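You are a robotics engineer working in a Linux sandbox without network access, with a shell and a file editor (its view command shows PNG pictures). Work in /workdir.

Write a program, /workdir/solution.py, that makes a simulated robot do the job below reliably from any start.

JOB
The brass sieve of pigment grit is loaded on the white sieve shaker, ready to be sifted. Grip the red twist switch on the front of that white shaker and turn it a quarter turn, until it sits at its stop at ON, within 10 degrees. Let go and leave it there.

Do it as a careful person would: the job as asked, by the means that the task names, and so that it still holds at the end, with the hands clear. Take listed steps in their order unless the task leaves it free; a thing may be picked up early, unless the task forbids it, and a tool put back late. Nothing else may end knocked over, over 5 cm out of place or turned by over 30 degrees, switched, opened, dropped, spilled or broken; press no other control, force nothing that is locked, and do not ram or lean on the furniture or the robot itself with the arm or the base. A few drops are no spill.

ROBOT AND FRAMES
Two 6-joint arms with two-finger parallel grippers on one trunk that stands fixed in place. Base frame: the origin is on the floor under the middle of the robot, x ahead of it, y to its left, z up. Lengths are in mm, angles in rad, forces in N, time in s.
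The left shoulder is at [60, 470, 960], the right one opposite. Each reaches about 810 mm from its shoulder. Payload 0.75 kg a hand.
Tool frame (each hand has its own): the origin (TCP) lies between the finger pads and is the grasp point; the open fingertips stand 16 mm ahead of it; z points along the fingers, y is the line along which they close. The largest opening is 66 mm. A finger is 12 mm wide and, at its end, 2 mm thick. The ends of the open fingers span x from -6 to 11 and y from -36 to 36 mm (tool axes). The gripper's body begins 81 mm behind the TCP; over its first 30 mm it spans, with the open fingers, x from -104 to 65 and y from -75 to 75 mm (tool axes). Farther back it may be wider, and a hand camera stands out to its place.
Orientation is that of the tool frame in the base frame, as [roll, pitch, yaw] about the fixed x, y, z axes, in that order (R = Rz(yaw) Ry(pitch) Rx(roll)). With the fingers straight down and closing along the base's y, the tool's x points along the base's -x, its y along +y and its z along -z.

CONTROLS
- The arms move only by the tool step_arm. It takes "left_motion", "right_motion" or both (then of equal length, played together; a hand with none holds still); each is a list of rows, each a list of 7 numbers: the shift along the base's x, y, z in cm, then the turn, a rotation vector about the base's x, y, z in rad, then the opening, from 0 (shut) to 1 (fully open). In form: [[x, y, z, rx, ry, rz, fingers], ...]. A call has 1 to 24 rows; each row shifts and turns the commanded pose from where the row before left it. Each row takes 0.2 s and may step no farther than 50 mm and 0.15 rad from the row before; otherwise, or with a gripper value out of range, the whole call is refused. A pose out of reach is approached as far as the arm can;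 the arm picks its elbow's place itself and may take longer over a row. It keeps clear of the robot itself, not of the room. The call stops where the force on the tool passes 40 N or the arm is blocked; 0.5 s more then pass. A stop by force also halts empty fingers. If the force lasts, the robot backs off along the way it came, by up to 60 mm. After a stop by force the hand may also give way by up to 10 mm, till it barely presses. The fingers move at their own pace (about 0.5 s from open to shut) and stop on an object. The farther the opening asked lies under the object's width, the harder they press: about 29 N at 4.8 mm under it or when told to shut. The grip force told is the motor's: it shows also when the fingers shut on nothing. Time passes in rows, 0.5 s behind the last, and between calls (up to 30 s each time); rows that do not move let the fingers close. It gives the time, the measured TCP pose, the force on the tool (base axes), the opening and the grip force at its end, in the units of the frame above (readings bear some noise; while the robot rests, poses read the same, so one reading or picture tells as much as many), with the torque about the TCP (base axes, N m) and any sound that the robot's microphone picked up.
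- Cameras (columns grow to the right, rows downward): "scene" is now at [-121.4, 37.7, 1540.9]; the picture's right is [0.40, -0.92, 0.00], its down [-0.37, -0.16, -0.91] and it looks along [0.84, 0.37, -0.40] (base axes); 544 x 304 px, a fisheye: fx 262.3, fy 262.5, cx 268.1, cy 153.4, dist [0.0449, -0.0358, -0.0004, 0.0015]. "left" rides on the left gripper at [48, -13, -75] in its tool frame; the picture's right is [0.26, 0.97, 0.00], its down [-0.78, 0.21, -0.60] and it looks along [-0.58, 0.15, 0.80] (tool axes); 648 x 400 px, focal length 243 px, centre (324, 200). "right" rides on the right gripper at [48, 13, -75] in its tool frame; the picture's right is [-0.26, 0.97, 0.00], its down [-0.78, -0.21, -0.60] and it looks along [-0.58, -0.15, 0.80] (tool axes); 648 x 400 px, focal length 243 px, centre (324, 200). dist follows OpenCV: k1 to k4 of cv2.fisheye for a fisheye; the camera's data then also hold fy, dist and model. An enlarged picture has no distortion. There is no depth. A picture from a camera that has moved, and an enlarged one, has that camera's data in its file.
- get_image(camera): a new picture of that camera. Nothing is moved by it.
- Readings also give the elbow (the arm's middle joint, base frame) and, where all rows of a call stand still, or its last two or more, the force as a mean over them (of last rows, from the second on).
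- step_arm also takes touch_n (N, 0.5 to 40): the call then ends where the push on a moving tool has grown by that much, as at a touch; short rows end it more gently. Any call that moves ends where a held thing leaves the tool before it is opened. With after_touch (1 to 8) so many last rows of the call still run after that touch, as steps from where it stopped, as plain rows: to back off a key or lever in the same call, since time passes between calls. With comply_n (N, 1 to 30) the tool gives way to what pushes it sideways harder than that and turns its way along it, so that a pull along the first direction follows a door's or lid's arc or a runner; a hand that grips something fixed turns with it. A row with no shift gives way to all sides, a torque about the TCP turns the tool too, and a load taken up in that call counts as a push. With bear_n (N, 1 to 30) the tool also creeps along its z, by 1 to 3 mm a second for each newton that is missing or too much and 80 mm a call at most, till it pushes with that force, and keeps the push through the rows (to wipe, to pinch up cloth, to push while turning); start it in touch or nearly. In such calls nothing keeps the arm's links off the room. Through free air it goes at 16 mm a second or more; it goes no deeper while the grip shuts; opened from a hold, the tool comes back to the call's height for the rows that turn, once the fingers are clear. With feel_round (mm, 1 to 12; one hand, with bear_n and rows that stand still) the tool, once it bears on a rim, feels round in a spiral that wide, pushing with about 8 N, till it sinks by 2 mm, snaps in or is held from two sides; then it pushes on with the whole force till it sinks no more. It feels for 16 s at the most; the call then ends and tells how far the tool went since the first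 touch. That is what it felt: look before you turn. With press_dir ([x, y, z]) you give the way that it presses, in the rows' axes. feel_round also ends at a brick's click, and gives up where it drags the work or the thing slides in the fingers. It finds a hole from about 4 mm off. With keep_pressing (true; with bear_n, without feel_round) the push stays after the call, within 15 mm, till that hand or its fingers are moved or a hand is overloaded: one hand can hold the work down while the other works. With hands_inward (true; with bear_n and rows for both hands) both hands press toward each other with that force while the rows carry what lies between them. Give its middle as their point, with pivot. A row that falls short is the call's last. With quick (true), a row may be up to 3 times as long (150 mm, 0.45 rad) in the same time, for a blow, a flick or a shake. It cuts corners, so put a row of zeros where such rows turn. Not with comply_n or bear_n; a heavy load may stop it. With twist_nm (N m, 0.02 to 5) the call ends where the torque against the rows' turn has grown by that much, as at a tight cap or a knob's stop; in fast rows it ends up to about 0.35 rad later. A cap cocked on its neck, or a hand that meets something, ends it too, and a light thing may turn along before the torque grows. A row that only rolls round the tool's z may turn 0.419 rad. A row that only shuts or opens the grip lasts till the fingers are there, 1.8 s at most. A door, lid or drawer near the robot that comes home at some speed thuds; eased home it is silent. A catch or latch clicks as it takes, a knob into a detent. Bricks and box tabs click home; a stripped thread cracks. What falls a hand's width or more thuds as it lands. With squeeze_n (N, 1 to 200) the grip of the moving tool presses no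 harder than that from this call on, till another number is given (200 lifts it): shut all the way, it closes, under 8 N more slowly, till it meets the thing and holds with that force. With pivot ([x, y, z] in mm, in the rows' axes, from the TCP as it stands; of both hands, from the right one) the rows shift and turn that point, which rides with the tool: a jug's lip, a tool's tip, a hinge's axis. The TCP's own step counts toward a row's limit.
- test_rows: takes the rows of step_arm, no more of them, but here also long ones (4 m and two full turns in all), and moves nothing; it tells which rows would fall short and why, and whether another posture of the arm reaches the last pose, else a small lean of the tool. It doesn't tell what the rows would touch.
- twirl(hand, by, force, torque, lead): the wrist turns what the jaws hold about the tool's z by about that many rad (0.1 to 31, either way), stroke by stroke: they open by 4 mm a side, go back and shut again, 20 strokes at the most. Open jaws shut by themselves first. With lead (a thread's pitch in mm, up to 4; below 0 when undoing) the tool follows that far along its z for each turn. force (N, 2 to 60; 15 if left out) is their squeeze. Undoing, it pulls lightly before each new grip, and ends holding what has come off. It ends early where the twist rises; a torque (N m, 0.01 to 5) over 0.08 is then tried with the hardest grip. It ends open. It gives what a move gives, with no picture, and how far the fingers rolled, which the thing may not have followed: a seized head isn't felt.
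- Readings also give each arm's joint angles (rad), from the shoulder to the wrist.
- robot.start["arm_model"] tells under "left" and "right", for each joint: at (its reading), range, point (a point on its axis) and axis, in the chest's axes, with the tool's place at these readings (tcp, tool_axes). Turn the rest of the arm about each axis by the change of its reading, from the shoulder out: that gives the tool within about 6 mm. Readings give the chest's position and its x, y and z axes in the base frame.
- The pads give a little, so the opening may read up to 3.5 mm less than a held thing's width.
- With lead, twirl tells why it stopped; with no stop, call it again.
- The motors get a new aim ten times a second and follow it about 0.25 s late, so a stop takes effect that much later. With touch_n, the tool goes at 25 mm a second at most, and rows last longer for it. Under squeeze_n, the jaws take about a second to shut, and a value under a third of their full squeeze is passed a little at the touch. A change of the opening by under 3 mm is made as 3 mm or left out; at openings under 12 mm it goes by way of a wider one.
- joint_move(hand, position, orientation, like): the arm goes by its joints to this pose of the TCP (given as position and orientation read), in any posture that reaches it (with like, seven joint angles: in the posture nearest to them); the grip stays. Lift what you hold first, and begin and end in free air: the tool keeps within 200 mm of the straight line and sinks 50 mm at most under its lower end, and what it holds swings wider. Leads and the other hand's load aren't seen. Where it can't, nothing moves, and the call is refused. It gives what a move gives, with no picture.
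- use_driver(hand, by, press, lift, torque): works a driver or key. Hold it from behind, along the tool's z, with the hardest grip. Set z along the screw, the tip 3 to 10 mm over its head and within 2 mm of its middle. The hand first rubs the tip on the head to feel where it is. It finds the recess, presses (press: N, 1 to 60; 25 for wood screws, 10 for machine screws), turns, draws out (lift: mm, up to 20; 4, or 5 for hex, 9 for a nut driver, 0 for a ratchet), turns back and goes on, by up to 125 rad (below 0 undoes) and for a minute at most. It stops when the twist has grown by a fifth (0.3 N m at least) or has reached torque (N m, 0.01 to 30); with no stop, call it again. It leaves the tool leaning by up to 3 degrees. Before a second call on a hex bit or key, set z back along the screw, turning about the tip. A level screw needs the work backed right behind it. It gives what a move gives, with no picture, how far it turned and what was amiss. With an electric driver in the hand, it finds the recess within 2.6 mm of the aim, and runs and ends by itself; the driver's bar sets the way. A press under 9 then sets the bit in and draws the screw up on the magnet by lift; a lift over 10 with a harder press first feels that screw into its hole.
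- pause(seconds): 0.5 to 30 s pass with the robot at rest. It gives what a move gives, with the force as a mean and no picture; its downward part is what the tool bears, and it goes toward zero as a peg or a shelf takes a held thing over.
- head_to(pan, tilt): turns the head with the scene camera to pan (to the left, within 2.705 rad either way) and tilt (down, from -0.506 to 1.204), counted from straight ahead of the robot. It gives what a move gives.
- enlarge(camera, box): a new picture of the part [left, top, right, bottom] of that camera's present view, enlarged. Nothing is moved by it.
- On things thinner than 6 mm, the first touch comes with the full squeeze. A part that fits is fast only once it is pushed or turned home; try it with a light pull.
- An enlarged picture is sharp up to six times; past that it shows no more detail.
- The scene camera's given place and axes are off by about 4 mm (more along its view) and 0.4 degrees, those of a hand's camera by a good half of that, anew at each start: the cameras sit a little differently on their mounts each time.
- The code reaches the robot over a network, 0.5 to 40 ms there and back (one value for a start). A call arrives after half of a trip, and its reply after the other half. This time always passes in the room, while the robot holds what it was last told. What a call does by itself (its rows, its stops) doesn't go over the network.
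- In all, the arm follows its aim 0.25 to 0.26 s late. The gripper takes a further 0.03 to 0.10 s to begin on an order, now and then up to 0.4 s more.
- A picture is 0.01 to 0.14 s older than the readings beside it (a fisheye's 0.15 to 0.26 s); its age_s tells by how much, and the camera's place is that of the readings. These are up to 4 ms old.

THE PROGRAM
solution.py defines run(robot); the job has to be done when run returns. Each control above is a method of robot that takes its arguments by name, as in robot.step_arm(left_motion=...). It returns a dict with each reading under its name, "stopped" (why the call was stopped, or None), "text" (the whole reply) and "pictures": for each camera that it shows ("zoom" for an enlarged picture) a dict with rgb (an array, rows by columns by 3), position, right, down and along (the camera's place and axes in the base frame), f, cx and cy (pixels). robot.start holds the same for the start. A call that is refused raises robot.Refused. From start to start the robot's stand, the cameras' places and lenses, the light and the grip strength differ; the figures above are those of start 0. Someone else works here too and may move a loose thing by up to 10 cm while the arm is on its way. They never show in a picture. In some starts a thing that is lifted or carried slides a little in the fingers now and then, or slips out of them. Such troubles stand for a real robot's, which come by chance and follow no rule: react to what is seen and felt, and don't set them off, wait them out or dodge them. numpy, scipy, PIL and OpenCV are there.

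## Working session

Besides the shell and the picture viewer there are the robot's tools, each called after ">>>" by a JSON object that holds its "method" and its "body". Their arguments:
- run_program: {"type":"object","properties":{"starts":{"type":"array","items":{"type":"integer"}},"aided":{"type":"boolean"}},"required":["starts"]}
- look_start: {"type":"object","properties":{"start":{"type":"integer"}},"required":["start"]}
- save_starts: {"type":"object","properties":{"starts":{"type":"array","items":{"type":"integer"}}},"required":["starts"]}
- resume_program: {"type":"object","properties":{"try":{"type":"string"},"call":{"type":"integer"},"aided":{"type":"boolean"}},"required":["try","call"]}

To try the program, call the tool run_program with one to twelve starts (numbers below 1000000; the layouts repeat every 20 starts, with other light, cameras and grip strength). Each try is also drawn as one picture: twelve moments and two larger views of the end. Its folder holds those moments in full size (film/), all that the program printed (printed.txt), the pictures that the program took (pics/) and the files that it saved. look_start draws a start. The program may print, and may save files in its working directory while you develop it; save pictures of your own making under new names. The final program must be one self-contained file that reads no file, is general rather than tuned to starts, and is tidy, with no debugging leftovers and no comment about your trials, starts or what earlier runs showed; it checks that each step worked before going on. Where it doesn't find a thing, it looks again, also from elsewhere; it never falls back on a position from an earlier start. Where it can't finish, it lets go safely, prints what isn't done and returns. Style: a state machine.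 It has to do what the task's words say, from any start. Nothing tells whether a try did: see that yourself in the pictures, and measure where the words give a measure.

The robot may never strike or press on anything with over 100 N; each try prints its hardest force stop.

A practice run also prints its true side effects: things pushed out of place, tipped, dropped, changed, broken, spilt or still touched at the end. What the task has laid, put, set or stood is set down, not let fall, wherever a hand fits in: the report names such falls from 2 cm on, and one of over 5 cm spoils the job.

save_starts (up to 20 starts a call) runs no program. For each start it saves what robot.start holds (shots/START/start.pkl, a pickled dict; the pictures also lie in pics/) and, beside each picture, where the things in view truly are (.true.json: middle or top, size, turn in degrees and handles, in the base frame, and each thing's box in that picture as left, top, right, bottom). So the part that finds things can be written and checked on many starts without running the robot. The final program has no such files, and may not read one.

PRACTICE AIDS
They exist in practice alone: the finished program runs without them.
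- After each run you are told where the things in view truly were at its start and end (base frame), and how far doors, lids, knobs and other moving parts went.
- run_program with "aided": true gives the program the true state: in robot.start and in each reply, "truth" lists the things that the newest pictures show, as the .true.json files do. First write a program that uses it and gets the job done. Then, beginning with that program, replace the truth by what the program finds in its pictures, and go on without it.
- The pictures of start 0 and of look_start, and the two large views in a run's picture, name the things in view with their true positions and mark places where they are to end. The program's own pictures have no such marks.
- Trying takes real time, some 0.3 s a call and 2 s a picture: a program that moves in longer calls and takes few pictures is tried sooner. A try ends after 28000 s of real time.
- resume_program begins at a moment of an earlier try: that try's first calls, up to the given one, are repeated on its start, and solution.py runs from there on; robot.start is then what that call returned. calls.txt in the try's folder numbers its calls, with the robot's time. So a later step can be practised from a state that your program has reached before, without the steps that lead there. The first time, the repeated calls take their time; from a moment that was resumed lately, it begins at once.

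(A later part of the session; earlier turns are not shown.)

```bash
cd /workdir && cat part_head.py part_vision.py part_motion.py | diff - solution.py && echo same && cat solution.py
```

```text
same
"""Turn the red twist switch of the white sieve shaker from OFF to ON.

The head camera finds the switch plate by its red knob and its print. The nearer hand then
homes in with its own camera, which it sets true by its own fingertips. It grips the knob's
bar, rolls its wrist until it feels the stop, lets go, and reads the pointer to see that the
switch stands at ON.
"""
from enum import Enum, auto
from typing import NamedTuple

import cv2
import numpy as np
from scipy.optimize import least_squares
from scipy.spatial.transform import Rotation

# --------------------------------------------------------------------------- the switch
# Plate coordinates: u to the right, v up, height out of the plate; mm from the switch's axis.

KNOB_RADIUS = 21.0          # of a circle as large as the knob's outline
BAR_FRONT = 30.0            # height of the bar's front, which bears the white pointer
BAR_THICKNESS = 12.0
ON_ANGLE = np.radians(45)   # the pointer's angle, clockwise from upright

_RING = [(0.5 + 0.5 * np.cos(t), 0.5 + 0.5 * np.sin(t)) for t in np.linspace(0, 2 * np.pi, 17)]
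_BOWL = [(0, 0), (0, 1), (0.7, 1), (1, 0.8), (1, 0.6), (0.7, 0.4), (0, 0.4)]
STROKES = {
    "O": [_RING],
    "F": [[(0, 0), (0, 1), (1, 1)], [(0, 0.47), (1, 0.47)]],
    "E": [[(1, 0), (0, 0), (0, 1), (1, 1)], [(0, 0.5), (0.9, 0.5)]],
    "N": [[(0, 0), (0, 1), (1, 0), (1, 1)]],
    "W": [[(0, 1), (0.25, 0), (0.5, 1), (0.75, 0), (1, 1)]],
    "P": [_BOWL],
    "R": [_BOWL, [(0.55, 0.4), (1, 0)]],
}
LETTERS = [  # the print round the knob: letter, left, right, bottom, top
    ("O", -35.34, -28.02, 20.94, 29.05), ("F", -24.93, -20.24, 21.01, 28.65),
    ("F", -16.92, -12.21, 20.94, 28.65),
    ("O", 13.78, 22.19, 20.23, 29.49), ("N", 25.71, 32.41, 20.33, 29.39),
    ("P", -24.34, -18.48, -39.16, -31.49), ("O", -15.57, -7.74, -39.82, -31.16),
    ("W", -5.57, 5.59, -39.83, -31.35), ("E", 8.34, 14.31, -39.47, -31.50),
    ("R", 17.62, 23.96, -39.20, -31.38),
]
LETTER_MIDDLES = np.array([((l + r) / 2, (b + t) / 2) for _, l, r, b, t in LETTERS])

PX = 4                      # pixels per mm in a flattened view of the plate
HALF = 64 * PX              # half of that view's width in pixels
GRID_U, GRID_V = np.meshgrid(np.arange(-HALF, HALF + 1) / PX, np.arange(HALF, -HALF - 1, -1) / PX)


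class Pose(NamedTuple):
    """A place and axes (as columns) in the base frame. A plate's axes: inward, left, up."""
    position: np.ndarray
    axes: np.ndarray


def rotation(vector):
    return Rotation.from_rotvec(vector).as_matrix()


def turn_between(start, end):
    return Rotation.from_matrix(end @ start.T).as_rotvec()


def unit(vector):
    return vector / np.linalg.norm(vector)


def on_plate(plate, u, v, height=0.0):
    local = np.stack(np.broadcast_arrays(-height, -np.asarray(u), np.asarray(v)), axis=-1)
    return plate.position + local @ plate.axes.T


# --------------------------------------------------------------------------- seeing

def balanced(picture):
    """The picture stretched from black to white, whatever the light and the colour cast."""
    black = np.percentile(picture["rgb"].mean(axis=-1), 1)
    white = np.percentile(picture["rgb"], 95, axis=(0, 1))
    rgb = 10 + 190 * (picture["rgb"] - black) / np.maximum(white - black, 20)
    return {**picture, "rgb": np.maximum(rgb, 0).astype(np.float32)}


def camera_axes(picture):
    return np.column_stack([picture["right"], picture["down"], picture["along"]])


def project(picture, points):
    """Pixels of base-frame points in a picture without distortion."""
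    local = (points - np.asarray(picture["position"])) @ camera_axes(picture)
    depth = np.maximum(local[..., 2:], 1e-3)
    return picture["f"] * local[..., :2] / depth + (picture["cx"], picture["cy"])


def sample(picture, points):
    pixels = np.clip(project(picture, points), -10, 1e4).astype(np.float32)
    return cv2.remap(picture["rgb"], pixels, None, cv2.INTER_LINEAR)


def whiteness(rgb):
    """High where a colour is both bright and unsaturated."""
    return np.maximum(2 * rgb.min(axis=-1) - rgb.max(axis=-1), 0)


def red_spots(picture):
    """Red blobs on a pale ground as (column, row, radius), the likeliest knob first."""
    rgb = cv2.GaussianBlur(picture["rgb"], (0, 0), 0.7)
    red = (rgb[..., 0] > 1.8 * rgb[..., 1:].max(axis=-1)) & (rgb[..., 0] > 25)
    count, _, stats, middles = cv2.connectedComponentsWithStats(red.astype(np.uint8))
    white = whiteness(rgb)
    rows, columns = np.indices(red.shape)
    spots = []
    for (_, _, width, height, area), (column, row) in zip(stats[1:], middles[1:]):
        if area < 20 or area < 0.4 * width * height or max(width, height) > 2.2 * min(width, height):
            continue
        radius = np.sqrt(area / np.pi)
        distance = np.hypot(columns - column, rows - row)
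        ground = np.median(white[(distance > 1.3 * radius) & (distance < 2.3 * radius)])
        if ground > 25:
            spots.append((ground * np.sqrt(radius), column, row, radius))
    return [spot[1:] for spot in sorted(spots, reverse=True)]


def draw_print():
    """The plate's letters as a flattened view shows them."""
    fine = 4
    canvas = np.zeros((GRID_U.shape[0] * fine,) * 2, np.uint8)
    for letter, left, right, bottom, top in LETTERS:
        for stroke in STROKES[letter]:
            points = np.array(stroke) * (right - left, top - bottom) + (left, bottom)
            pixels = (points * (PX, -PX) + HALF + 0.5) * fine - 0.5
            cv2.polylines(canvas, [np.round(pixels).astype(np.int32)], False, 255, round(1.8 * PX * fine))
    return cv2.resize(canvas, GRID_U.shape, interpolation=cv2.INTER_AREA).astype(np.float32) / 255


PRINT = draw_print()


def ink_view(picture, plate):
    """The picture flattened onto the plate, with thin dark strokes as 1 and the rest as 0."""
    bright = cv2.GaussianBlur(sample(picture, on_plate(plate, GRID_U, GRID_V)).max(axis=-1), (0, 0), 1)
    disc = cv2.getStructuringElement(cv2.MORPH_ELLIPSE, (5 * PX + 1,) * 2)
    ground = cv2.morphologyEx(bright, cv2.MORPH_CLOSE, disc)
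    return (ground - bright) / (ground + 30)


def match_print(ink):
    """Where the letters lie (u, v) when the whole print is scaled, turned and shifted to fit."""
    def coarse(image):
        return cv2.GaussianBlur(image, (0, 0), PX)[::PX, ::PX]

    view, pattern, middle, margin = coarse(ink), coarse(PRINT), HALF // PX, 14
    best = (-1.0, None)
    for scale in np.geomspace(0.78, 1.35, 15):
        for degrees in range(-12, 13, 3):
            warp = cv2.getRotationMatrix2D((middle, middle), degrees, scale)
            warped = cv2.warpAffine(pattern, warp, pattern.shape)[margin:-margin, margin:-margin]
            _, score, _, corner = cv2.minMaxLoc(cv2.matchTemplate(view, warped, cv2.TM_CCOEFF_NORMED))
            if score > best[0]:
                pixels = (LETTER_MIDDLES * (1, -1)) @ warp[:, :2].T + corner - margin
                best = (score, pixels * (1, -1))
    return best[1]


def match_letters(ink, slack):
    """The letters that show clearly within slack mm of their places: indices and (u, v)."""
    pattern, reach = cv2.GaussianBlur(PRINT, (0, 0), 1.2), round(slack * PX)
    indices, places = [], []
    for index, (_, left, right, bottom, top) in enumerate(LETTERS):
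        x0, x1, y0, y1 = (round(HALF + PX * edge) for edge in (left - 2, right + 2, -top - 2.5, -bottom + 2.5))
        scores = cv2.matchTemplate(ink[y0 - reach:y1 + reach, x0 - reach:x1 + reach],
                                   pattern[y0:y1, x0:x1], cv2.TM_CCOEFF_NORMED)
        _, score, _, (x, y) = cv2.minMaxLoc(scores)
        if score < 0.8 or not (0 < x < 2 * reach and 0 < y < 2 * reach):
            continue
        shift = [at - reach + (a - c) / (2 * (a - 2 * b + c) - 1e-9)
                 for at, (a, b, c) in ((x, scores[y, x - 1:x + 2]), (y, scores[y - 1:y + 2, x]))]
        indices.append(index)
        places.append(LETTER_MIDDLES[index] + np.array(shift) * (1, -1) / PX)
    return indices, np.array(places)


def fit_plate(picture, plate, indices, places, prior_axes, doubt):
    """The plate's pose that brings these letters to where the flattened view showed them."""
    seen = project(picture, on_plate(plate, *places.T))
    noise = 0.12 * picture["f"] / np.linalg.norm(plate.position - picture["position"])

    def moved(change):
        return Pose(plate.position + change[:3], rotation(change[3:] / 100) @ plate.axes)

    def misfit(change):
        pose = moved(change)
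        pixels = project(picture, on_plate(pose, *LETTER_MIDDLES[indices].T))
        return np.r_[(pixels - seen).ravel() / noise, turn_between(prior_axes, pose.axes) / doubt]

    return moved(least_squares(misfit, np.zeros(6), loss="soft_l1", x_scale=1.0).x)


def locate_plate(picture, axes, doubt):
    """The pose of the switch plate in a picture without distortion, or None.

    axes: how the plate is expected to face; doubt: by how much (rad about x, y, z) it may not.
    """
    for column, row, radius in red_spots(picture)[:3]:
        ray = camera_axes(picture) @ (column - picture["cx"], row - picture["cy"], picture["f"])
        knob = picture["position"] + ray * KNOB_RADIUS / radius
        plate = Pose(knob + axes[:, 0] * BAR_FRONT / 2, axes)
        indices, places = list(range(len(LETTERS))), match_print(ink_view(picture, plate))
        plate = fit_plate(picture, plate, indices, places, axes, np.minimum(doubt, 0.02))
        for slack in (3.0, 1.5, 1.0):
            indices, places = match_letters(ink_view(picture, plate), slack)
            if len(indices) < 4 or np.ptp(places[:, 1]) < 30:
                break
            plate = fit_plate(picture, plate, indices, places, axes, doubt)
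        else:
            return plate
    return None


def on_white_housing(picture, plate):
    """Whether the housing beside the plate is about as white as the plate itself."""
    def colours(u_range, v_range):
        u, v = np.meshgrid(np.linspace(*u_range, 12), np.linspace(*v_range, 12))
        return sample(picture, on_plate(plate, u, v))

    white = np.percentile(colours((-40, 40), (33, 42)), 70, axis=(0, 1)) + 1
    return any(np.percentile(whiteness(colours(strip, (-35, 35)) / white), 70) > 0.4
               for strip in ((50, 80), (-58, -48)))


def pointer_angle(picture, plate):
    """The angle of the bar's white stripe, clockwise from upright, or None if it doesn't show."""
    angles = np.radians(np.arange(-90, 90.1, 0.5))[:, None]
    along = np.linspace(7, 17, 21)

    def line(aside):
        u = along * np.sin(angles) + aside * np.cos(angles)
        v = along * np.cos(angles) - aside * np.sin(angles)
        return sample(picture, on_plate(plate, u, v, BAR_FRONT))[..., 1].mean(axis=1)

    stripe = sum(line(aside) for aside in (-1, -0.5, 0, 0.5, 1)) / 5
    flanks = np.maximum(line(-3), line(3))
    contrast = (stripe - flanks) / (stripe + flanks + 20)
    if contrast.max() < 0.2:
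        return None
    weights = np.maximum(contrast - 0.7 * contrast.max(), 0)
    return float(weights @ angles[:, 0] / weights.sum())


# The outline of an open finger's end as its hand's camera sees it, in the tool frame.
FINGER_OUTLINE = np.array([(11.4, 43.5, 0.0), (8.3, 33.8, 18.0), (-1.7, 33.3, 17.0), (-8.2, 35.2, 0.0)])


def mount_error(picture, tool):
    """How far a hand's camera is from its given place (tool axes), going by the open fingers.

    None if their dark outline doesn't stand out.
    """
    points, outward = [], []
    for outline in (FINGER_OUTLINE, FINGER_OUTLINE * (1, -1, 1)):
        corners = tool.position + outline @ tool.axes.T
        for start, end in zip(corners, corners[1:]):
            normal = unit(np.cross(start - picture["position"], end - start))
            points.extend(np.linspace(start, end, 14)[1:-1])
            outward.extend([normal * np.sign(normal @ (start - corners.mean(axis=0)))] * 12)
    points, outward = np.array(points), np.array(outward)

    def beside(errors, distance):
        return [sample(picture, points + side * distance * outward - errors[:, None])[..., 0] for side in (1, -1)]

    def contrast(errors):
        outside, inside = beside(errors, 1.0)
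        return np.minimum((outside - inside) / (outside + inside + 10), 0.3).mean(axis=1)

    grid = (np.indices((15,) * 3).reshape(3, -1).T - 7) * (1, 1, 1.6) @ camera_axes(picture).T
    error = grid[contrast(grid).argmax()]
    errors = error + grid / 5
    error = errors[np.subtract(*beside(errors, 0.5)).mean(axis=1).argmax()]
    return tool.axes.T @ error if contrast(error[None])[0] > 0.24 else None


# --------------------------------------------------------------------------- moving

SHOULDERS = {"left": np.array([60.0, 470.0, 960.0]), "right": np.array([60.0, -470.0, 960.0])}
INWARD = {"left": -1, "right": 1}   # the way along y from each shoulder to the robot's middle
UP = np.array([0.0, 0.0, 1.0])
STILL = np.zeros(3)
WRIST_TO_TCP = 200.0
OPEN, NARROW, SHUT = 1.0, 0.45, 0.0


class Arm:
    """One arm, with its latest readings. Every move returns whether it ran to its end."""

    def __init__(self, robot, side):
        self.robot, self.side, self.reply = robot, side, robot.start
        self.rest_axes = self.pose.axes
        self.mount_error = np.zeros(3)

    def reading(self, name):
        return self.reply[f"{self.side}_{name}"]

    @property
    def pose(self):
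        return Pose(np.array(self.reading("position")),
                    Rotation.from_euler("xyz", self.reading("orientation")).as_matrix())

    @property
    def twist(self):
        """The torque against a clockwise roll, N m."""
        return -self.pose.axes[:, 2] @ self.reading("wrist_torque")

    def look(self):
        """A picture of the hand's camera, which also shows how that camera sits on its mount."""
        view = balanced(self.robot.get_image(camera=self.side)["pictures"][self.side])
        error = mount_error(view, self.pose)
        if error is not None:
            self.mount_error = error
        return view

    def corrected(self, picture):
        return {**picture, "position": picture["position"] + self.pose.axes @ self.mount_error}

    def play(self, shift, turn, opening, count, **options):
        """Shift (mm) and turn (rad) the commanded pose in count equal rows."""
        count = max(1, int(np.ceil(count)))
        rows = [[*map(float, shift / 10 / count), *map(float, turn / count), opening]] * count
        for first in range(0, count, 24):
            self.reply = self.robot.step_arm(**{f"{self.side}_motion": rows[first:first + 24]}, **options)
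            if self.reply["stopped"]:
                return False
        return True

    def move_to(self, goal, opening, step=25.0):
        shift, turn = goal.position - self.pose.position, turn_between(self.pose.axes, goal.axes)
        return self.play(shift, turn, opening, max(np.linalg.norm(shift) / step, np.linalg.norm(turn) / 0.1))

    def draw_back(self, distance, lift, step):
        """Draw the open hand back along its fingers, and upward."""
        return self.move_to(drawn_back(self.pose, distance, lift), OPEN, step)

    def set_fingers(self, opening):
        return self.play(STILL, STILL, opening, 2)

    def roll(self, angle, **options):
        """Roll the shut hand about its own z, so that only the last joint has to move."""
        return self.play(STILL, self.pose.axes[:, 2] * angle, SHUT, abs(angle) / 0.08, **options)

    def park(self):
        """Bring the hand high in front of its own shoulder, out of the way."""
        place = SHOULDERS[self.side] + (190, 90 * INWARD[self.side], 190)
        self.move_to(Pose(place, self.rest_axes), OPEN, step=35)
        return np.linalg.norm(self.pose.position - place) < 60


def drawn_back(pose, distance, lift=0.0):
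    return Pose(pose.position - distance * pose.axes[:, 2] + lift * UP, pose.axes)


# --------------------------------------------------------------------------- the grasp

# The fingertips stop well above the knob's disc: rubbing it as they open would turn it back.
HOLD_HEIGHT = 24.5          # middle of the stretch of bar between the pads
HOLD_AHEAD = 12.0           # how far ahead of the TCP that point lies
PITCH = np.radians(15)      # fingers down by this much, so that the gripper clears the bench
LOOK_PITCH = 2 * PITCH      # steeper and higher while the hand is still looking for the switch
EASY_REACH = 525.0          # shoulder to wrist; beyond it joint friction reads as a large force


def grasp_pose(plate, angle, yaw, pitch=PITCH):
    """The tool's pose on a bar that points at angle: pads along its sides, camera below."""
    z = plate.axes @ (np.cos(pitch) * np.cos(yaw), np.cos(pitch) * np.sin(yaw), -np.sin(pitch))
    bar = plate.axes @ (0, -np.sin(angle), np.cos(angle))
    y = unit(np.cross(bar, z))
    return Pose(on_plate(plate, 0, 0, HOLD_HEIGHT) - HOLD_AHEAD * z, np.column_stack([np.cross(y, z), y, z]))


def easy_yaw(plate, side):
    """The least slant toward the shoulder that keeps the elbow well bent, or None."""
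    for yaw in np.radians(np.arange(0, 16)) * INWARD[side]:
        wrist = drawn_back(grasp_pose(plate, 0, yaw), WRIST_TO_TCP).position
        if np.linalg.norm(wrist - SHOULDERS[side]) < EASY_REACH:
            return yaw
    return None


# --------------------------------------------------------------------------- the job

HEAD_VIEWS = [(0.0, 0.7), (0.5, 0.7), (-0.5, 0.7), (0.0, 0.4), (0.0, 1.0)]   # pan, tilt
HEAD_DOUBT = np.radians([0.5, 0.5, 15])     # the plate is upright, but may face another way
HAND_DOUBT = np.radians([5, 5, 5])          # a hand lies some degrees off its readings
MAX_MISS = 5.0              # mm beside the line of approach
FIRM_TORQUE = 0.7           # N m; the turning ends here, wherever the switch stands
STOP_TORQUE = 0.2           # N m more than in free turning tell of the stop
STOP_STEP = np.radians(3)
ON_TOLERANCE = np.radians(5)
MAX_APPROACHES = 6
MAX_SEARCHES = 2


class State(Enum):
    FIND = auto()       # find the switch with the head camera
    UNCOVER = auto()    # take both hands out of that camera's view
    STAGE = auto()      # park one hand, bring the other before the switch
    CHECK = auto()      # read the pointer with the hand camera
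    AIM = auto()        # home in on the bar
    GRIP = auto()       # straddle the bar and shut
    TURN = auto()       # roll clockwise up to the stop
    RELEASE = auto()    # open and back off
    WITHDRAW = auto()   # get the hand clear
    END = auto()


class Job:
    """The state machine: each state's method does one step, checks it and names the next state."""

    def __init__(self, robot):
        self.robot = robot
        self.arms = {side: Arm(robot, side) for side in SHOULDERS}
        self.arm = None         # the working arm, while it is out at the switch
        self.plate = None       # the switch plate, as last seen
        self.angle = None       # the pointer, as last seen
        self.yaw = 0.0
        self.searches = 0
        self.approaches = 0
        self.trouble = None

    def run(self):
        state = State.FIND
        while state is not State.END:
            try:
                state = getattr(self, state.name.lower())()
            except self.robot.Refused as refusal:
                self.trouble = f"a call was refused in {state.name}: {refusal}"
                state = State.END if state is State.WITHDRAW else State.WITHDRAW
        if self.trouble:
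            print(f"Not done: switching the shaker ON and leaving it clear; {self.trouble}.")
        else:
            print(f"Done: the switch stands {np.degrees(self.left_to_turn()):.0f} degrees from its stop at ON.")

    def give_up(self, trouble):
        self.trouble = trouble
        return State.WITHDRAW

    # ----- looking

    def enlarged(self, camera, view, column, row, half):
        height, width = view["rgb"].shape[:2]
        half = max(half, 30)
        box = np.clip([column - half, row - half, column + half, row + half], 0, [width, height] * 2)
        return balanced(self.robot.enlarge(camera=camera, box=[int(edge) for edge in box])["pictures"]["zoom"])

    def sight(self, picture, axes, doubt):
        """Take plate and pointer from the picture, if it shows them on the white shaker."""
        plate = locate_plate(picture, axes, doubt)
        if plate is None or not on_white_housing(picture, plate):
            return False
        angle = pointer_angle(picture, plate)
        if angle is None:
            return False
        self.plate, self.angle = plate, float(np.clip(angle, -ON_ANGLE, ON_ANGLE))
        return True

    def look_with_head(self, pan, tilt):
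        self.robot.head_to(pan=pan, tilt=tilt)
        view = balanced(self.robot.get_image(camera="scene")["pictures"]["scene"])
        for column, row, radius in red_spots(view)[:4]:
            if self.sight(self.enlarged("scene", view, column, row, 6 * radius), np.eye(3), HEAD_DOUBT):
                return True
        return False

    def look_with_hand(self):
        view = self.arm.look()
        for column, row, radius in red_spots(view)[:2]:
            picture = self.enlarged(self.arm.side, view, column, row, 3 * radius)
            if self.sight(self.arm.corrected(picture), self.plate.axes, HAND_DOUBT):
                return True
        return self.sight(self.arm.corrected(view), self.plate.axes, HAND_DOUBT)

    def search_with_hand(self):
        """Look from where the hand is, and if need be from farther back at other rolls."""
        if self.look_with_hand():
            return True
        for angle in (ON_ANGLE, -ON_ANGLE):
            self.arm.move_to(self.viewpoint(angle, 125), OPEN)
            if self.look_with_hand():
                return True
        return False

    # ----- measures

    def grasp(self, angle):
        return grasp_pose(self.plate, angle, self.yaw)

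    def viewpoint(self, angle, back):
        return drawn_back(grasp_pose(self.plate, angle, self.yaw, LOOK_PITCH), back)

    def left_to_turn(self):
        return ON_ANGLE - self.angle

    def offset(self):
        """Where the TCP is from the grasp, in the grasp's axes."""
        grasp = self.grasp(self.angle)
        return grasp.axes.T @ (self.arm.pose.position - grasp.position)

    def lined_up(self):
        return np.abs(self.offset()[:2]).max() < MAX_MISS

    # ----- states

    def find(self):
        for pan, tilt in HEAD_VIEWS if self.searches else HEAD_VIEWS[:1]:
            if self.look_with_head(pan, tilt):
                return State.STAGE
        return State.UNCOVER

    def uncover(self):
        self.searches += 1
        if self.searches > MAX_SEARCHES:
            return self.give_up("the switch cannot be seen")
        if self.arm:
            self.arm.draw_back(40, lift=80, step=20)
            self.arm = None
        for arm in self.arms.values():
            if not arm.park():
                return self.give_up(f"the {arm.side} hand is blocked")
        return State.FIND

    def stage(self):
        side, other = ("left", "right") if self.plate.position[1] > 30 else ("right", "left")
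        self.yaw = easy_yaw(self.plate, side)
        if self.yaw is None:
            return self.give_up("the switch is out of reach")
        if not self.arms[other].park():
            return self.give_up(f"the {other} hand is blocked")
        self.arm = self.arms[side]
        if not self.arm.move_to(self.viewpoint(self.angle, 105), OPEN):
            return State.UNCOVER
        return State.CHECK

    def check(self):
        if not self.search_with_hand():
            return State.UNCOVER
        if self.left_to_turn() < ON_TOLERANCE:
            return State.WITHDRAW
        if self.approaches >= MAX_APPROACHES:
            return self.give_up(f"the switch is still {np.degrees(self.left_to_turn()):.0f} degrees short")
        return State.AIM

    def aim(self):
        # Always advancing keeps the joints' friction on one side, so that each step lands true.
        self.approaches += 1
        for back in (80, 55, 30):
            if not (self.arm.move_to(drawn_back(self.grasp(self.angle), back), OPEN, step=12)
                    and self.look_with_hand()):
                return State.RELEASE
        return State.GRIP

    def grip(self):
        for back in (16, 0):
            if not (self.arm.move_to(drawn_back(self.grasp(self.angle), back), NARROW, step=5)
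                    and self.lined_up()):
                return State.RELEASE
        if not (self.arm.set_fingers(SHUT) and abs(self.arm.reading("finger_gap") - BAR_THICKNESS) < 6):
            return State.RELEASE
        return State.TURN

    def turn(self):
        goal = self.grasp(ON_ANGLE).axes
        if self.arm.roll(turn_between(self.arm.pose.axes, goal) @ goal[:, 2], twist_nm=FIRM_TORQUE):
            enough = min(self.arm.twist + STOP_TORQUE, FIRM_TORQUE)
            for _ in range(4):
                if not self.arm.roll(STOP_STEP) or self.arm.twist > enough:
                    break
        return State.RELEASE

    def release(self):
        self.arm.set_fingers(OPEN)
        if self.arm.reading("finger_gap") < 3 * BAR_THICKNESS:
            return self.give_up("the fingers do not open")
        # The lift makes up for the sag that comes when the joints reverse.
        self.arm.draw_back(65, lift=20, step=10)
        if self.offset()[2] > -30:
            return self.give_up("the hand does not come away from the switch")
        return State.CHECK

    def withdraw(self):
        if self.arm:
            self.arm.set_fingers(OPEN)
            self.arm.draw_back(60, lift=80, step=20)
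            if np.linalg.norm(self.offset()) < 80 and not self.trouble:
                self.trouble = "the hand is still close to the switch"
        return State.END


def run(robot):
    Job(robot).run()
```

>>> {"method": "run_program", "body": {"starts": [1020,2041,3062,4083,5104,6125,7146,8167,9188,10209,11230,12251]}}

```text
start 1020: the program ran to its end; ended at 31 s after 27 calls; force stops 0; side effects: none; picture: runs/015_start1020/film.png
truly, at the start (base frame, mm): sieve shaker power switch middle [578.0, -50.0, 966.0], turned to 0.0 degrees (shut 0.0, open 90.0); weighing dish middle [500.0, 130.0, 923.0], turned 90.0 degrees; kitchen scale middle [580.0, 330.0, 909.0], turned -90.0 degrees
truly, at the end (base frame, mm): sieve shaker power switch middle [578.0, -50.0, 966.0], turned to 90.0 degrees (shut 0.0, open 90.0); weighing dish middle [500.0, 130.0, 923.0], turned 90.0 degrees; pigment sieve middle [740.0, -150.0, 1077.0], turned 90.0 degrees; sieve shaker deck middle [740.0, -150.0, 1035.0], slid to -0.1 (shut -12.0, open 12.0); stirrers drawer middle [654.0, 3.0, 763.0], slid to 0.0 (shut 0.0, open 371.0); kitchen scale middle [580.0, 330.0, 909.0], turned -90.0 degrees; glue size jar middle [500.0, 650.0, 960.0], turned 90.0 degrees
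truly, parts that move: sieve shaker power switch turns from 0 (shut) to 90 (open) degrees: 0 at the start, 0 to 90 on the way, 90 at the end; sieve shaker deck slides from -12 (shut) to 12 (open) mm: 0 at the start, -0.8 to 2.8 on the way, -0.1 at the end; stirrers drawer slides from 0 (shut) to 371 (open) mm: 0 at the start, 0 to 0 on the way, 0 at the end
Done: the switch stands 0 degrees from its stop at ON.

start 2041: the program ran to its end; ended at 39 s after 35 calls; force stops 0; side effects: none; picture: runs/015_start2041/film.png
truly, at the start (base frame, mm): sieve shaker power switch middle [528.0, -50.0, 966.0], turned to 0.0 degrees (shut 0.0, open 90.0); weighing dish middle [450.0, 130.0, 923.0], turned 90.0 degrees; kitchen scale middle [530.0, 330.0, 909.0], turned -90.0 degrees; pigment sieve middle [690.0, -150.0, 1077.0], turned 90.0 degrees; sieve shaker deck middle [690.0, -150.0, 1035.0], slid to 0.0 (shut -12.0, open 12.0)
truly, at the end (base frame, mm): sieve shaker power switch middle [528.0, -50.0, 966.0], turned to 90.0 degrees (shut 0.0, open 90.0); weighing dish middle [450.0, 130.0, 923.0], turned 90.0 degrees; pigment sieve middle [690.0, -149.0, 1077.0], turned 90.0 degrees; sieve shaker deck middle [690.0, -149.0, 1035.0], slid to -0.8 (shut -12.0, open 12.0); kitchen scale middle [530.0, 330.0, 909.0], turned -90.0 degrees; stirrers drawer middle [604.0, 3.0, 763.0], slid to 0.0 (shut 0.0, open 371.0); glue size jar middle [450.0, 650.0, 960.0], turned 90.0 degrees
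truly, parts that move: sieve shaker power switch turns from 0 (shut) to 90 (open) degrees: 0 at the start, 0 to 90 on the way, 90 at the end; sieve shaker deck slides from -12 (shut) to 12 (open) mm: 0 at the start, -2.8 to 2.9 on the way, -0.8 at the end; stirrers drawer slides from 0 (shut) to 371 (open) mm: 0 at the start, 0 to 0 on the way, 0 at the end
Done: the switch stands 0 degrees from its stop at ON.

start 3062: the program ran to its end; ended at 30 s after 28 calls; force stops 0; side effects: none; picture: runs/015_start3062/film.png
truly, at the start (base frame, mm): sieve shaker power switch middle [528.0, 0.0, 966.0], turned to 0.0 degrees (shut 0.0, open 90.0); weighing dish middle [450.0, 180.0, 923.0], turned 90.0 degrees; kitchen scale middle [530.0, 380.0, 909.0], turned -90.0 degrees; pigment sieve middle [690.0, -100.0, 1077.0], turned 90.0 degrees; sieve shaker deck middle [690.0, -100.0, 1035.0], slid to 0.0 (shut -12.0, open 12.0)
truly, at the end (base frame, mm): sieve shaker power switch middle [528.0, 0.0, 966.0], turned to 90.0 degrees (shut 0.0, open 90.0); weighing dish middle [450.0, 180.0, 923.0], turned 90.0 degrees; pigment sieve middle [690.0, -101.0, 1077.0], turned 90.0 degrees; sieve shaker deck middle [690.0, -101.0, 1035.0], slid to 0.8 (shut -12.0, open 12.0); kitchen scale middle [530.0, 380.0, 909.0], turned -90.0 degrees; stirrers drawer middle [604.0, 53.0, 763.0], slid to 0.0 (shut 0.0, open 371.0); glue size jar middle [450.0, 700.0, 960.0], turned 90.0 degrees
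truly, parts that move: sieve shaker power switch turns from 0 (shut) to 90 (open) degrees: 0 at the start, 0 to 90 on the way, 90 at the end; sieve shaker deck slides from -12 (shut) to 12 (open) mm: 0 at the start, -2.5 to 2.9 on the way, 0.8 at the end; stirrers drawer slides from 0 (shut) to 371 (open) mm: 0 at the start, 0 to 0 on the way, 0 at the end
Done: the switch stands 0 degrees from its stop at ON.

start 4083: the program ran to its end; ended at 30 s after 27 calls; force stops 0; side effects: none; picture: runs/015_start4083/film.png
truly, at the start (base frame, mm): sieve shaker power switch middle [578.0, -50.0, 966.0], turned to 0.0 degrees (shut 0.0, open 90.0); weighing dish middle [500.0, 130.0, 923.0], turned 90.0 degrees; kitchen scale middle [580.0, 330.0, 909.0], turned -90.0 degrees
truly, at the end (base frame, mm): sieve shaker power switch middle [578.0, -50.0, 966.0], turned to 90.0 degrees (shut 0.0, open 90.0); weighing dish middle [500.0, 130.0, 923.0], turned 90.0 degrees; pigment sieve middle [740.0, -153.0, 1077.0], turned 90.0 degrees; sieve shaker deck middle [740.0, -153.0, 1035.0], slid to 2.9 (shut -12.0, open 12.0); stirrers drawer middle [654.0, 3.0, 763.0], slid to 0.0 (shut 0.0, open 371.0); kitchen scale middle [580.0, 330.0, 909.0], turned -90.0 degrees; glue size jar middle [500.0, 650.0, 960.0], turned 90.0 degrees
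truly, parts that move: sieve shaker power switch turns from 0 (shut) to 90 (open) degrees: 0 at the start, 0 to 90 on the way, 90 at the end; sieve shaker deck slides from -12 (shut) to 12 (open) mm: 0 at the start, -3 to 2.9 on the way, 2.9 at the end; stirrers drawer slides from 0 (shut) to 371 (open) mm: 0 at the start, 0 to 0 on the way, 0 at the end
Done: the switch stands 0 degrees from its stop at ON.

start 5104: the program ran to its end; ended at 31 s after 27 calls; force stops 0; side effects: none; picture: runs/015_start5104/film.png
truly, at the start (base frame, mm): sieve shaker power switch middle [528.0, -50.0, 966.0], turned to 0.0 degrees (shut 0.0, open 90.0); weighing dish middle [450.0, 130.0, 923.0], turned 90.0 degrees; pigment sieve middle [690.0, -150.0, 1077.0], turned 90.0 degrees; sieve shaker deck middle [690.0, -150.0, 1035.0], slid to 0.0 (shut -12.0, open 12.0); kitchen scale middle [530.0, 330.0, 909.0], turned -90.0 degrees
truly, at the end (base frame, mm): sieve shaker power switch middle [528.0, -50.0, 966.0], turned to 90.0 degrees (shut 0.0, open 90.0); weighing dish middle [450.0, 130.0, 923.0], turned 90.0 degrees; pigment sieve middle [690.0, -147.0, 1077.0], turned 90.0 degrees; sieve shaker deck middle [690.0, -147.0, 1035.0], slid to -2.9 (shut -12.0, open 12.0); kitchen scale middle [530.0, 330.0, 909.0], turned -90.0 degrees; stirrers drawer middle [604.0, 3.0, 763.0], slid to 0.0 (shut 0.0, open 371.0); glue size jar middle [450.0, 650.0, 960.0], turned 90.0 degrees
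truly, parts that move: sieve shaker power switch turns from 0 (shut) to 90 (open) degrees: 0 at the start, 0 to 90 on the way, 90 at the end; sieve shaker deck slides from -12 (shut) to 12 (open) mm: 0 at the start, -3 to 2.8 on the way, -2.9 at the end; stirrers drawer slides from 0 (shut) to 371 (open) mm: 0 at the start, 0 to 0 on the way, 0 at the end; kitchen scale tare button slides from 0 (shut) to 2 (open) mm: -0 at the start, -0 to -0 on the way, -0 at the end
Done: the switch stands 0 degrees from its stop at ON.

start 6125: the program ran to its end; ended at 31 s after 27 calls; force stops 0; side effects: none; picture: runs/015_start6125/film.png
truly, at the start (base frame, mm): sieve shaker power switch middle [528.0, 0.0, 966.0], turned to 0.0 degrees (shut 0.0, open 90.0); weighing dish middle [450.0, 180.0, 923.0], turned 90.0 degrees; kitchen scale middle [530.0, 380.0, 909.0], turned -90.0 degrees; pigment sieve middle [690.0, -100.0, 1077.0], turned 90.0 degrees; sieve shaker deck middle [690.0, -100.0, 1035.0], slid to 0.0 (shut -12.0, open 12.0)
truly, at the end (base frame, mm): sieve shaker power switch middle [528.0, 0.0, 966.0], turned to 90.0 degrees (shut 0.0, open 90.0); weighing dish middle [450.0, 180.0, 923.0], turned 90.0 degrees; pigment sieve middle [690.0, -99.0, 1077.0], turned 90.0 degrees; sieve shaker deck middle [690.0, -99.0, 1035.0], slid to -0.8 (shut -12.0, open 12.0); kitchen scale middle [530.0, 380.0, 909.0], turned -90.0 degrees; stirrers drawer middle [604.0, 53.0, 763.0], slid to 0.0 (shut 0.0, open 371.0); glue size jar middle [450.0, 700.0, 960.0], turned 90.0 degrees
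truly, parts that move: sieve shaker power switch turns from 0 (shut) to 90 (open) degrees: 0 at the start, 0 to 90 on the way, 90 at the end; sieve shaker deck slides from -12 (shut) to 12 (open) mm: 0 at the start, -3 to 1.9 on the way, -0.8 at the end; stirrers drawer slides from 0 (shut) to 371 (open) mm: 0 at the start, 0 to 0 on the way, 0 at the end
Done: the switch stands 0 degrees from its stop at ON.

start 7146: the program ran to its end; ended at 31 s after 27 calls; force stops 0; side effects: none; picture: runs/015_start7146/film.png
truly, at the start (base frame, mm): sieve shaker power switch middle [578.0, -50.0, 966.0], turned to 0.0 degrees (shut 0.0, open 90.0); weighing dish middle [500.0, 130.0, 923.0], turned 90.0 degrees; kitchen scale tare button middle [494.0, 275.0, 919.0], slid to -0.0 (shut 0.0, open 2.0); kitchen scale middle [580.0, 330.0, 909.0], turned -90.0 degrees; pigment sieve middle [740.0, -150.0, 1077.0], turned 90.0 degrees; sieve shaker deck middle [740.0, -150.0, 1035.0], slid to 0.0 (shut -12.0, open 12.0)
truly, at the end (base frame, mm): sieve shaker power switch middle [578.0, -50.0, 966.0], turned to 90.0 degrees (shut 0.0, open 90.0); weighing dish middle [500.0, 130.0, 923.0], turned 90.0 degrees; pigment sieve middle [740.0, -153.0, 1077.0], turned 90.0 degrees; sieve shaker deck middle [740.0, -152.0, 1035.0], slid to 2.5 (shut -12.0, open 12.0); kitchen scale tare button middle [494.0, 275.0, 919.0], slid to -0.0 (shut 0.0, open 2.0); stirrers drawer middle [654.0, 3.0, 763.0], slid to 0.0 (shut 0.0, open 371.0); kitchen scale middle [580.0, 330.0, 909.0], turned -90.0 degrees; glue size jar middle [500.0, 650.0, 960.0], turned 90.0 degrees
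truly, parts that move: sieve shaker power switch turns from 0 (shut) to 90 (open) degrees: 0 at the start, 0 to 90 on the way, 90 at the end; kitchen scale tare button slides from 0 (shut) to 2 (open) mm: -0 at the start, -0 to -0 on the way, -0 at the end; sieve shaker deck slides from -12 (shut) to 12 (open) mm: 0 at the start, -2.9 to 2.5 on the way, 2.5 at the end; stirrers drawer slides from 0 (shut) to 371 (open) mm: 0 at the start, 0 to 0 on the way, 0 at the end
Done: the switch stands 0 degrees from its stop at ON.

start 8167: the program ran to its end; ended at 31 s after 27 calls; force stops 0; side effects: none; picture: runs/015_start8167/film.png
truly, at the start (base frame, mm): sieve shaker power switch middle [528.0, -50.0, 966.0], turned to 0.0 degrees (shut 0.0, open 90.0); weighing dish middle [450.0, 130.0, 923.0], turned 90.0 degrees; kitchen scale middle [530.0, 330.0, 909.0], turned -90.0 degrees; pigment sieve middle [690.0, -150.0, 1077.0], turned 90.0 degrees; sieve shaker deck middle [690.0, -150.0, 1035.0], slid to 0.0 (shut -12.0, open 12.0); stirrers drawer middle [604.0, 3.0, 763.0], slid to 0.0 (shut 0.0, open 371.0)
truly, at the end (base frame, mm): sieve shaker power switch middle [528.0, -50.0, 966.0], turned to 90.0 degrees (shut 0.0, open 90.0); weighing dish middle [450.0, 130.0, 923.0], turned 90.0 degrees; pigment sieve middle [690.0, -152.0, 1077.0], turned 90.0 degrees; sieve shaker deck middle [690.0, -152.0, 1035.0], slid to 1.8 (shut -12.0, open 12.0); kitchen scale middle [530.0, 330.0, 909.0], turned -90.0 degrees; stirrers drawer middle [604.0, 3.0, 763.0], slid to 0.0 (shut 0.0, open 371.0); glue size jar middle [450.0, 650.0, 960.0], turned 90.0 degrees
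truly, parts that move: sieve shaker power switch turns from 0 (shut) to 90 (open) degrees: 0 at the start, 0 to 90 on the way, 90 at the end; sieve shaker deck slides from -12 (shut) to 12 (open) mm: 0 at the start, -2.9 to 3 on the way, 1.8 at the end; stirrers drawer slides from 0 (shut) to 371 (open) mm: 0 at the start, 0 to 0 on the way, 0 at the end
Done: the switch stands 0 degrees from its stop at ON.

start 9188: the program ran to its end; ended at 31 s after 27 calls; force stops 0; side effects: none; picture: runs/015_start9188/film.png
truly, at the start (base frame, mm): sieve shaker power switch middle [528.0, 0.0, 966.0], turned to 0.0 degrees (shut 0.0, open 90.0); weighing dish middle [450.0, 180.0, 923.0], turned 90.0 degrees; pigment sieve middle [690.0, -100.0, 1077.0], turned 90.0 degrees; sieve shaker deck middle [690.0, -100.0, 1035.0], slid to 0.0 (shut -12.0, open 12.0); kitchen scale middle [530.0, 380.0, 909.0], turned -90.0 degrees; paste beaker middle [470.0, -550.0, 955.0], turned 90.0 degrees
truly, at the end (base frame, mm): sieve shaker power switch middle [528.0, 0.0, 966.0], turned to 90.0 degrees (shut 0.0, open 90.0); weighing dish middle [450.0, 180.0, 923.0], turned 90.0 degrees; pigment sieve middle [690.0, -102.0, 1077.0], turned 90.0 degrees; sieve shaker deck middle [690.0, -102.0, 1035.0], slid to 1.9 (shut -12.0, open 12.0); kitchen scale middle [530.0, 380.0, 909.0], turned -90.0 degrees; stirrers drawer middle [604.0, 54.0, 763.0], slid to 0.0 (shut 0.0, open 371.0); glue size jar middle [450.0, 700.0, 960.0], turned 90.0 degrees
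truly, parts that move: sieve shaker power switch turns from 0 (shut) to 90 (open) degrees: 0 at the start, 0 to 90 on the way, 90 at the end; sieve shaker deck slides from -12 (shut) to 12 (open) mm: 0 at the start, -2.9 to 1.9 on the way, 1.9 at the end; stirrers drawer slides from 0 (shut) to 371 (open) mm: 0 at the start, 0 to 0 on the way, 0 at the end
Done: the switch stands 0 degrees from its stop at ON.

start 10209: the program ran to its end; ended at 31 s after 27 calls; force stops 0; side effects: none; picture: runs/015_start10209/film.png
truly, at the start (base frame, mm): sieve shaker power switch middle [528.0, -50.0, 966.0], turned to 0.0 degrees (shut 0.0, open 90.0); weighing dish middle [450.0, 130.0, 923.0], turned 90.0 degrees; kitchen scale tare button middle [444.0, 275.0, 919.0], slid to -0.0 (shut 0.0, open 2.0); kitchen scale middle [530.0, 330.0, 909.0], turned -90.0 degrees; pigment sieve middle [690.0, -150.0, 1077.0], turned 90.0 degrees; sieve shaker deck middle [690.0, -150.0, 1035.0], slid to 0.0 (shut -12.0, open 12.0)
truly, at the end (base frame, mm): sieve shaker power switch middle [528.0, -50.0, 966.0], turned to 90.0 degrees (shut 0.0, open 90.0); weighing dish middle [450.0, 130.0, 923.0], turned 90.0 degrees; pigment sieve middle [690.0, -152.0, 1077.0], turned 90.0 degrees; kitchen scale tare button middle [444.0, 275.0, 919.0], slid to -0.0 (shut 0.0, open 2.0); sieve shaker deck middle [690.0, -152.0, 1035.0], slid to 2.3 (shut -12.0, open 12.0); kitchen scale middle [530.0, 330.0, 909.0], turned -90.0 degrees; stirrers drawer middle [604.0, 4.0, 763.0], slid to 0.0 (shut 0.0, open 371.0); glue size jar middle [450.0, 650.0, 960.0], turned 90.0 degrees
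truly, parts that move: sieve shaker power switch turns from 0 (shut) to 90 (open) degrees: 0 at the start, 0 to 90 on the way, 90 at the end; kitchen scale tare button slides from 0 (shut) to 2 (open) mm: -0 at the start, -0 to -0 on the way, -0 at the end; sieve shaker deck slides from -12 (shut) to 12 (open) mm: 0 at the start, -3 to 2.3 on the way, 2.3 at the end; stirrers drawer slides from 0 (shut) to 371 (open) mm: 0 at the start, 0 to 0 on the way, 0 at the end
Done: the switch stands 0 degrees from its stop at ON.

start 11230: the program ran to its end; ended at 30 s after 27 calls; force stops 0; side effects: none; picture: runs/015_start11230/film.png
truly, at the start (base frame, mm): sieve shaker power switch middle [528.0, 0.0, 966.0], turned to 0.0 degrees (shut 0.0, open 90.0); weighing dish middle [450.0, 180.0, 923.0], turned 90.0 degrees; kitchen scale middle [530.0, 380.0, 909.0], turned -90.0 degrees; pigment sieve middle [690.0, -100.0, 1077.0], turned 90.0 degrees; sieve shaker deck middle [690.0, -100.0, 1035.0], slid to 0.0 (shut -12.0, open 12.0); stirrers drawer middle [604.0, 53.0, 763.0], slid to 0.0 (shut 0.0, open 371.0)
truly, at the end (base frame, mm): sieve shaker power switch middle [528.0, 0.0, 966.0], turned to 90.0 degrees (shut 0.0, open 90.0); weighing dish middle [450.0, 180.0, 923.0], turned 90.0 degrees; pigment sieve middle [690.0, -100.0, 1077.0], turned 90.0 degrees; sieve shaker deck middle [690.0, -100.0, 1035.0], slid to -0.1 (shut -12.0, open 12.0); kitchen scale middle [530.0, 380.0, 909.0], turned -90.0 degrees; stirrers drawer middle [604.0, 53.0, 763.0], slid to 0.0 (shut 0.0, open 371.0); glue size jar middle [450.0, 700.0, 960.0], turned 90.0 degrees
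truly, parts that move: sieve shaker power switch turns from 0 (shut) to 90 (open) degrees: 0 at the start, 0 to 90 on the way, 90 at the end; sieve shaker deck slides from -12 (shut) to 12 (open) mm: 0 at the start, -2.3 to 2.8 on the way, -0.1 at the end; stirrers drawer slides from 0 (shut) to 371 (open) mm: 0 at the start, 0 to 0 on the way, 0 at the end
Done: the switch stands 0 degrees from its stop at ON.

start 12251: the program ran to its end; ended at 32 s after 27 calls; force stops 0; side effects: none; picture: runs/015_start12251/film.png
truly, at the start (base frame, mm): sieve shaker power switch middle [528.0, -50.0, 966.0], turned to 0.0 degrees (shut 0.0, open 90.0); weighing dish middle [450.0, 130.0, 923.0], turned 90.0 degrees; pigment sieve middle [690.0, -150.0, 1077.0], turned 90.0 degrees; sieve shaker deck middle [690.0, -150.0, 1035.0], slid to 0.0 (shut -12.0, open 12.0); kitchen scale middle [530.0, 330.0, 909.0], turned -90.0 degrees
truly, at the end (base frame, mm): sieve shaker power switch middle [528.0, -50.0, 966.0], turned to 90.0 degrees (shut 0.0, open 90.0); weighing dish middle [450.0, 130.0, 923.0], turned 90.0 degrees; pigment sieve middle [690.0, -148.0, 1077.0], turned 90.0 degrees; sieve shaker deck middle [690.0, -148.0, 1035.0], slid to -1.7 (shut -12.0, open 12.0); kitchen scale middle [530.0, 330.0, 909.0], turned -90.0 degrees; stirrers drawer middle [604.0, 3.0, 763.0], slid to 0.0 (shut 0.0, open 371.0); glue size jar middle [450.0, 650.0, 960.0], turned 90.0 degrees
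truly, parts that move: sieve shaker power switch turns from 0 (shut) to 90 (open) degrees: 0 at the start, 0 to 90 on the way, 90 at the end; sieve shaker deck slides from -12 (shut) to 12 (open) mm: 0 at the start, -3 to 3 on the way, -1.7 at the end; stirrers drawer slides from 0 (shut) to 371 (open) mm: 0 at the start, 0 to 0 on the way, 0 at the end
Done: the switch stands 0 degrees from its stop at ON.
```

```bash
cd /workdir && cut -c1-170 runs/015_start2041/calls.txt; echo; ls runs/015_start2041/pics; echo; cut -c1-170 runs/015_start3062/calls.txt
```

```text
1 1.3 s head_to
2 1.3 s get_image
3 1.4 s enlarge
4 2.1 s enlarge
5 2.7 s enlarge
6 4.0 s enlarge
7 7.1 s step_arm
8 9.2 s step_arm
9 10.2 s head_to
10 10.2 s get_image
11 10.4 s enlarge
12 11.9 s step_arm
13 15.6 s step_arm
14 15.7 s get_image
15 15.9 s enlarge
16 17.8 s step_arm
17 17.8 s get_image
18 18.0 s enlarge
19 19.6 s step_arm
20 19.7 s get_image
21 20.0 s enlarge
22 21.9 s step_arm
23 21.9 s get_image
24 22.1 s enlarge
25 23.8 s step_arm
26 25.2 s step_arm
27 26.3 s step_arm
28 30.8 s step_arm
29 31.6 s step_arm
30 32.9 s step_arm
31 35.0 s step_arm
32 35.0 s get_image
33 35.3 s enlarge
34 36.9 s step_arm
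35 38.6 s step_arm

000_left.json
000_left.png
000_right.json
000_right.png
000_scene.json
000_scene.png
002_scene.json
002_scene.png
003_zoom.json
003_zoom.png
004_zoom.json
004_zoom.png
005_zoom.json
005_zoom.png
006_zoom.json
006_zoom.png
011_scene.json
011_scene.png
012_zoom.json
012_zoom.png
016_right.json
016_right.png
017_zoom.json
017_zoom.png
019_right.json
019_right.png
020_zoom.json
020_zoom.png
022_right.json
022_right.png
023_zoom.json
023_zoom.png
026_right.json
026_right.png
027_zoom.json
027_zoom.png
036_right.json
036_right.png
037_zoom.json
037_zoom.png

1 1.2 s head_to
2 1.2 s get_image
3 1.3 s enlarge
4 1.9 s enlarge
5 4.7 s step_arm
6 8.0 s step_arm
7 8.0 s get_image
8 8.2 s enlarge
9 10.1 s step_arm
10 10.1 s get_image
11 10.4 s enlarge
12 12.0 s step_arm
13 12.0 s get_image
14 12.3 s enlarge
15 14.0 s step_arm
16 14.1 s get_image
17 14.3 s enlarge
18 15.9 s step_arm
19 17.2 s step_arm
20 18.3 s step_arm
21 22.8 s step_arm
22 23.6 s step_arm
23 24.8 s step_arm
24 26.9 s step_arm
25 26.9 s get_image
26 27.1 s enlarge
27 28.6 s step_arm
28 30.4 s step_arm
```

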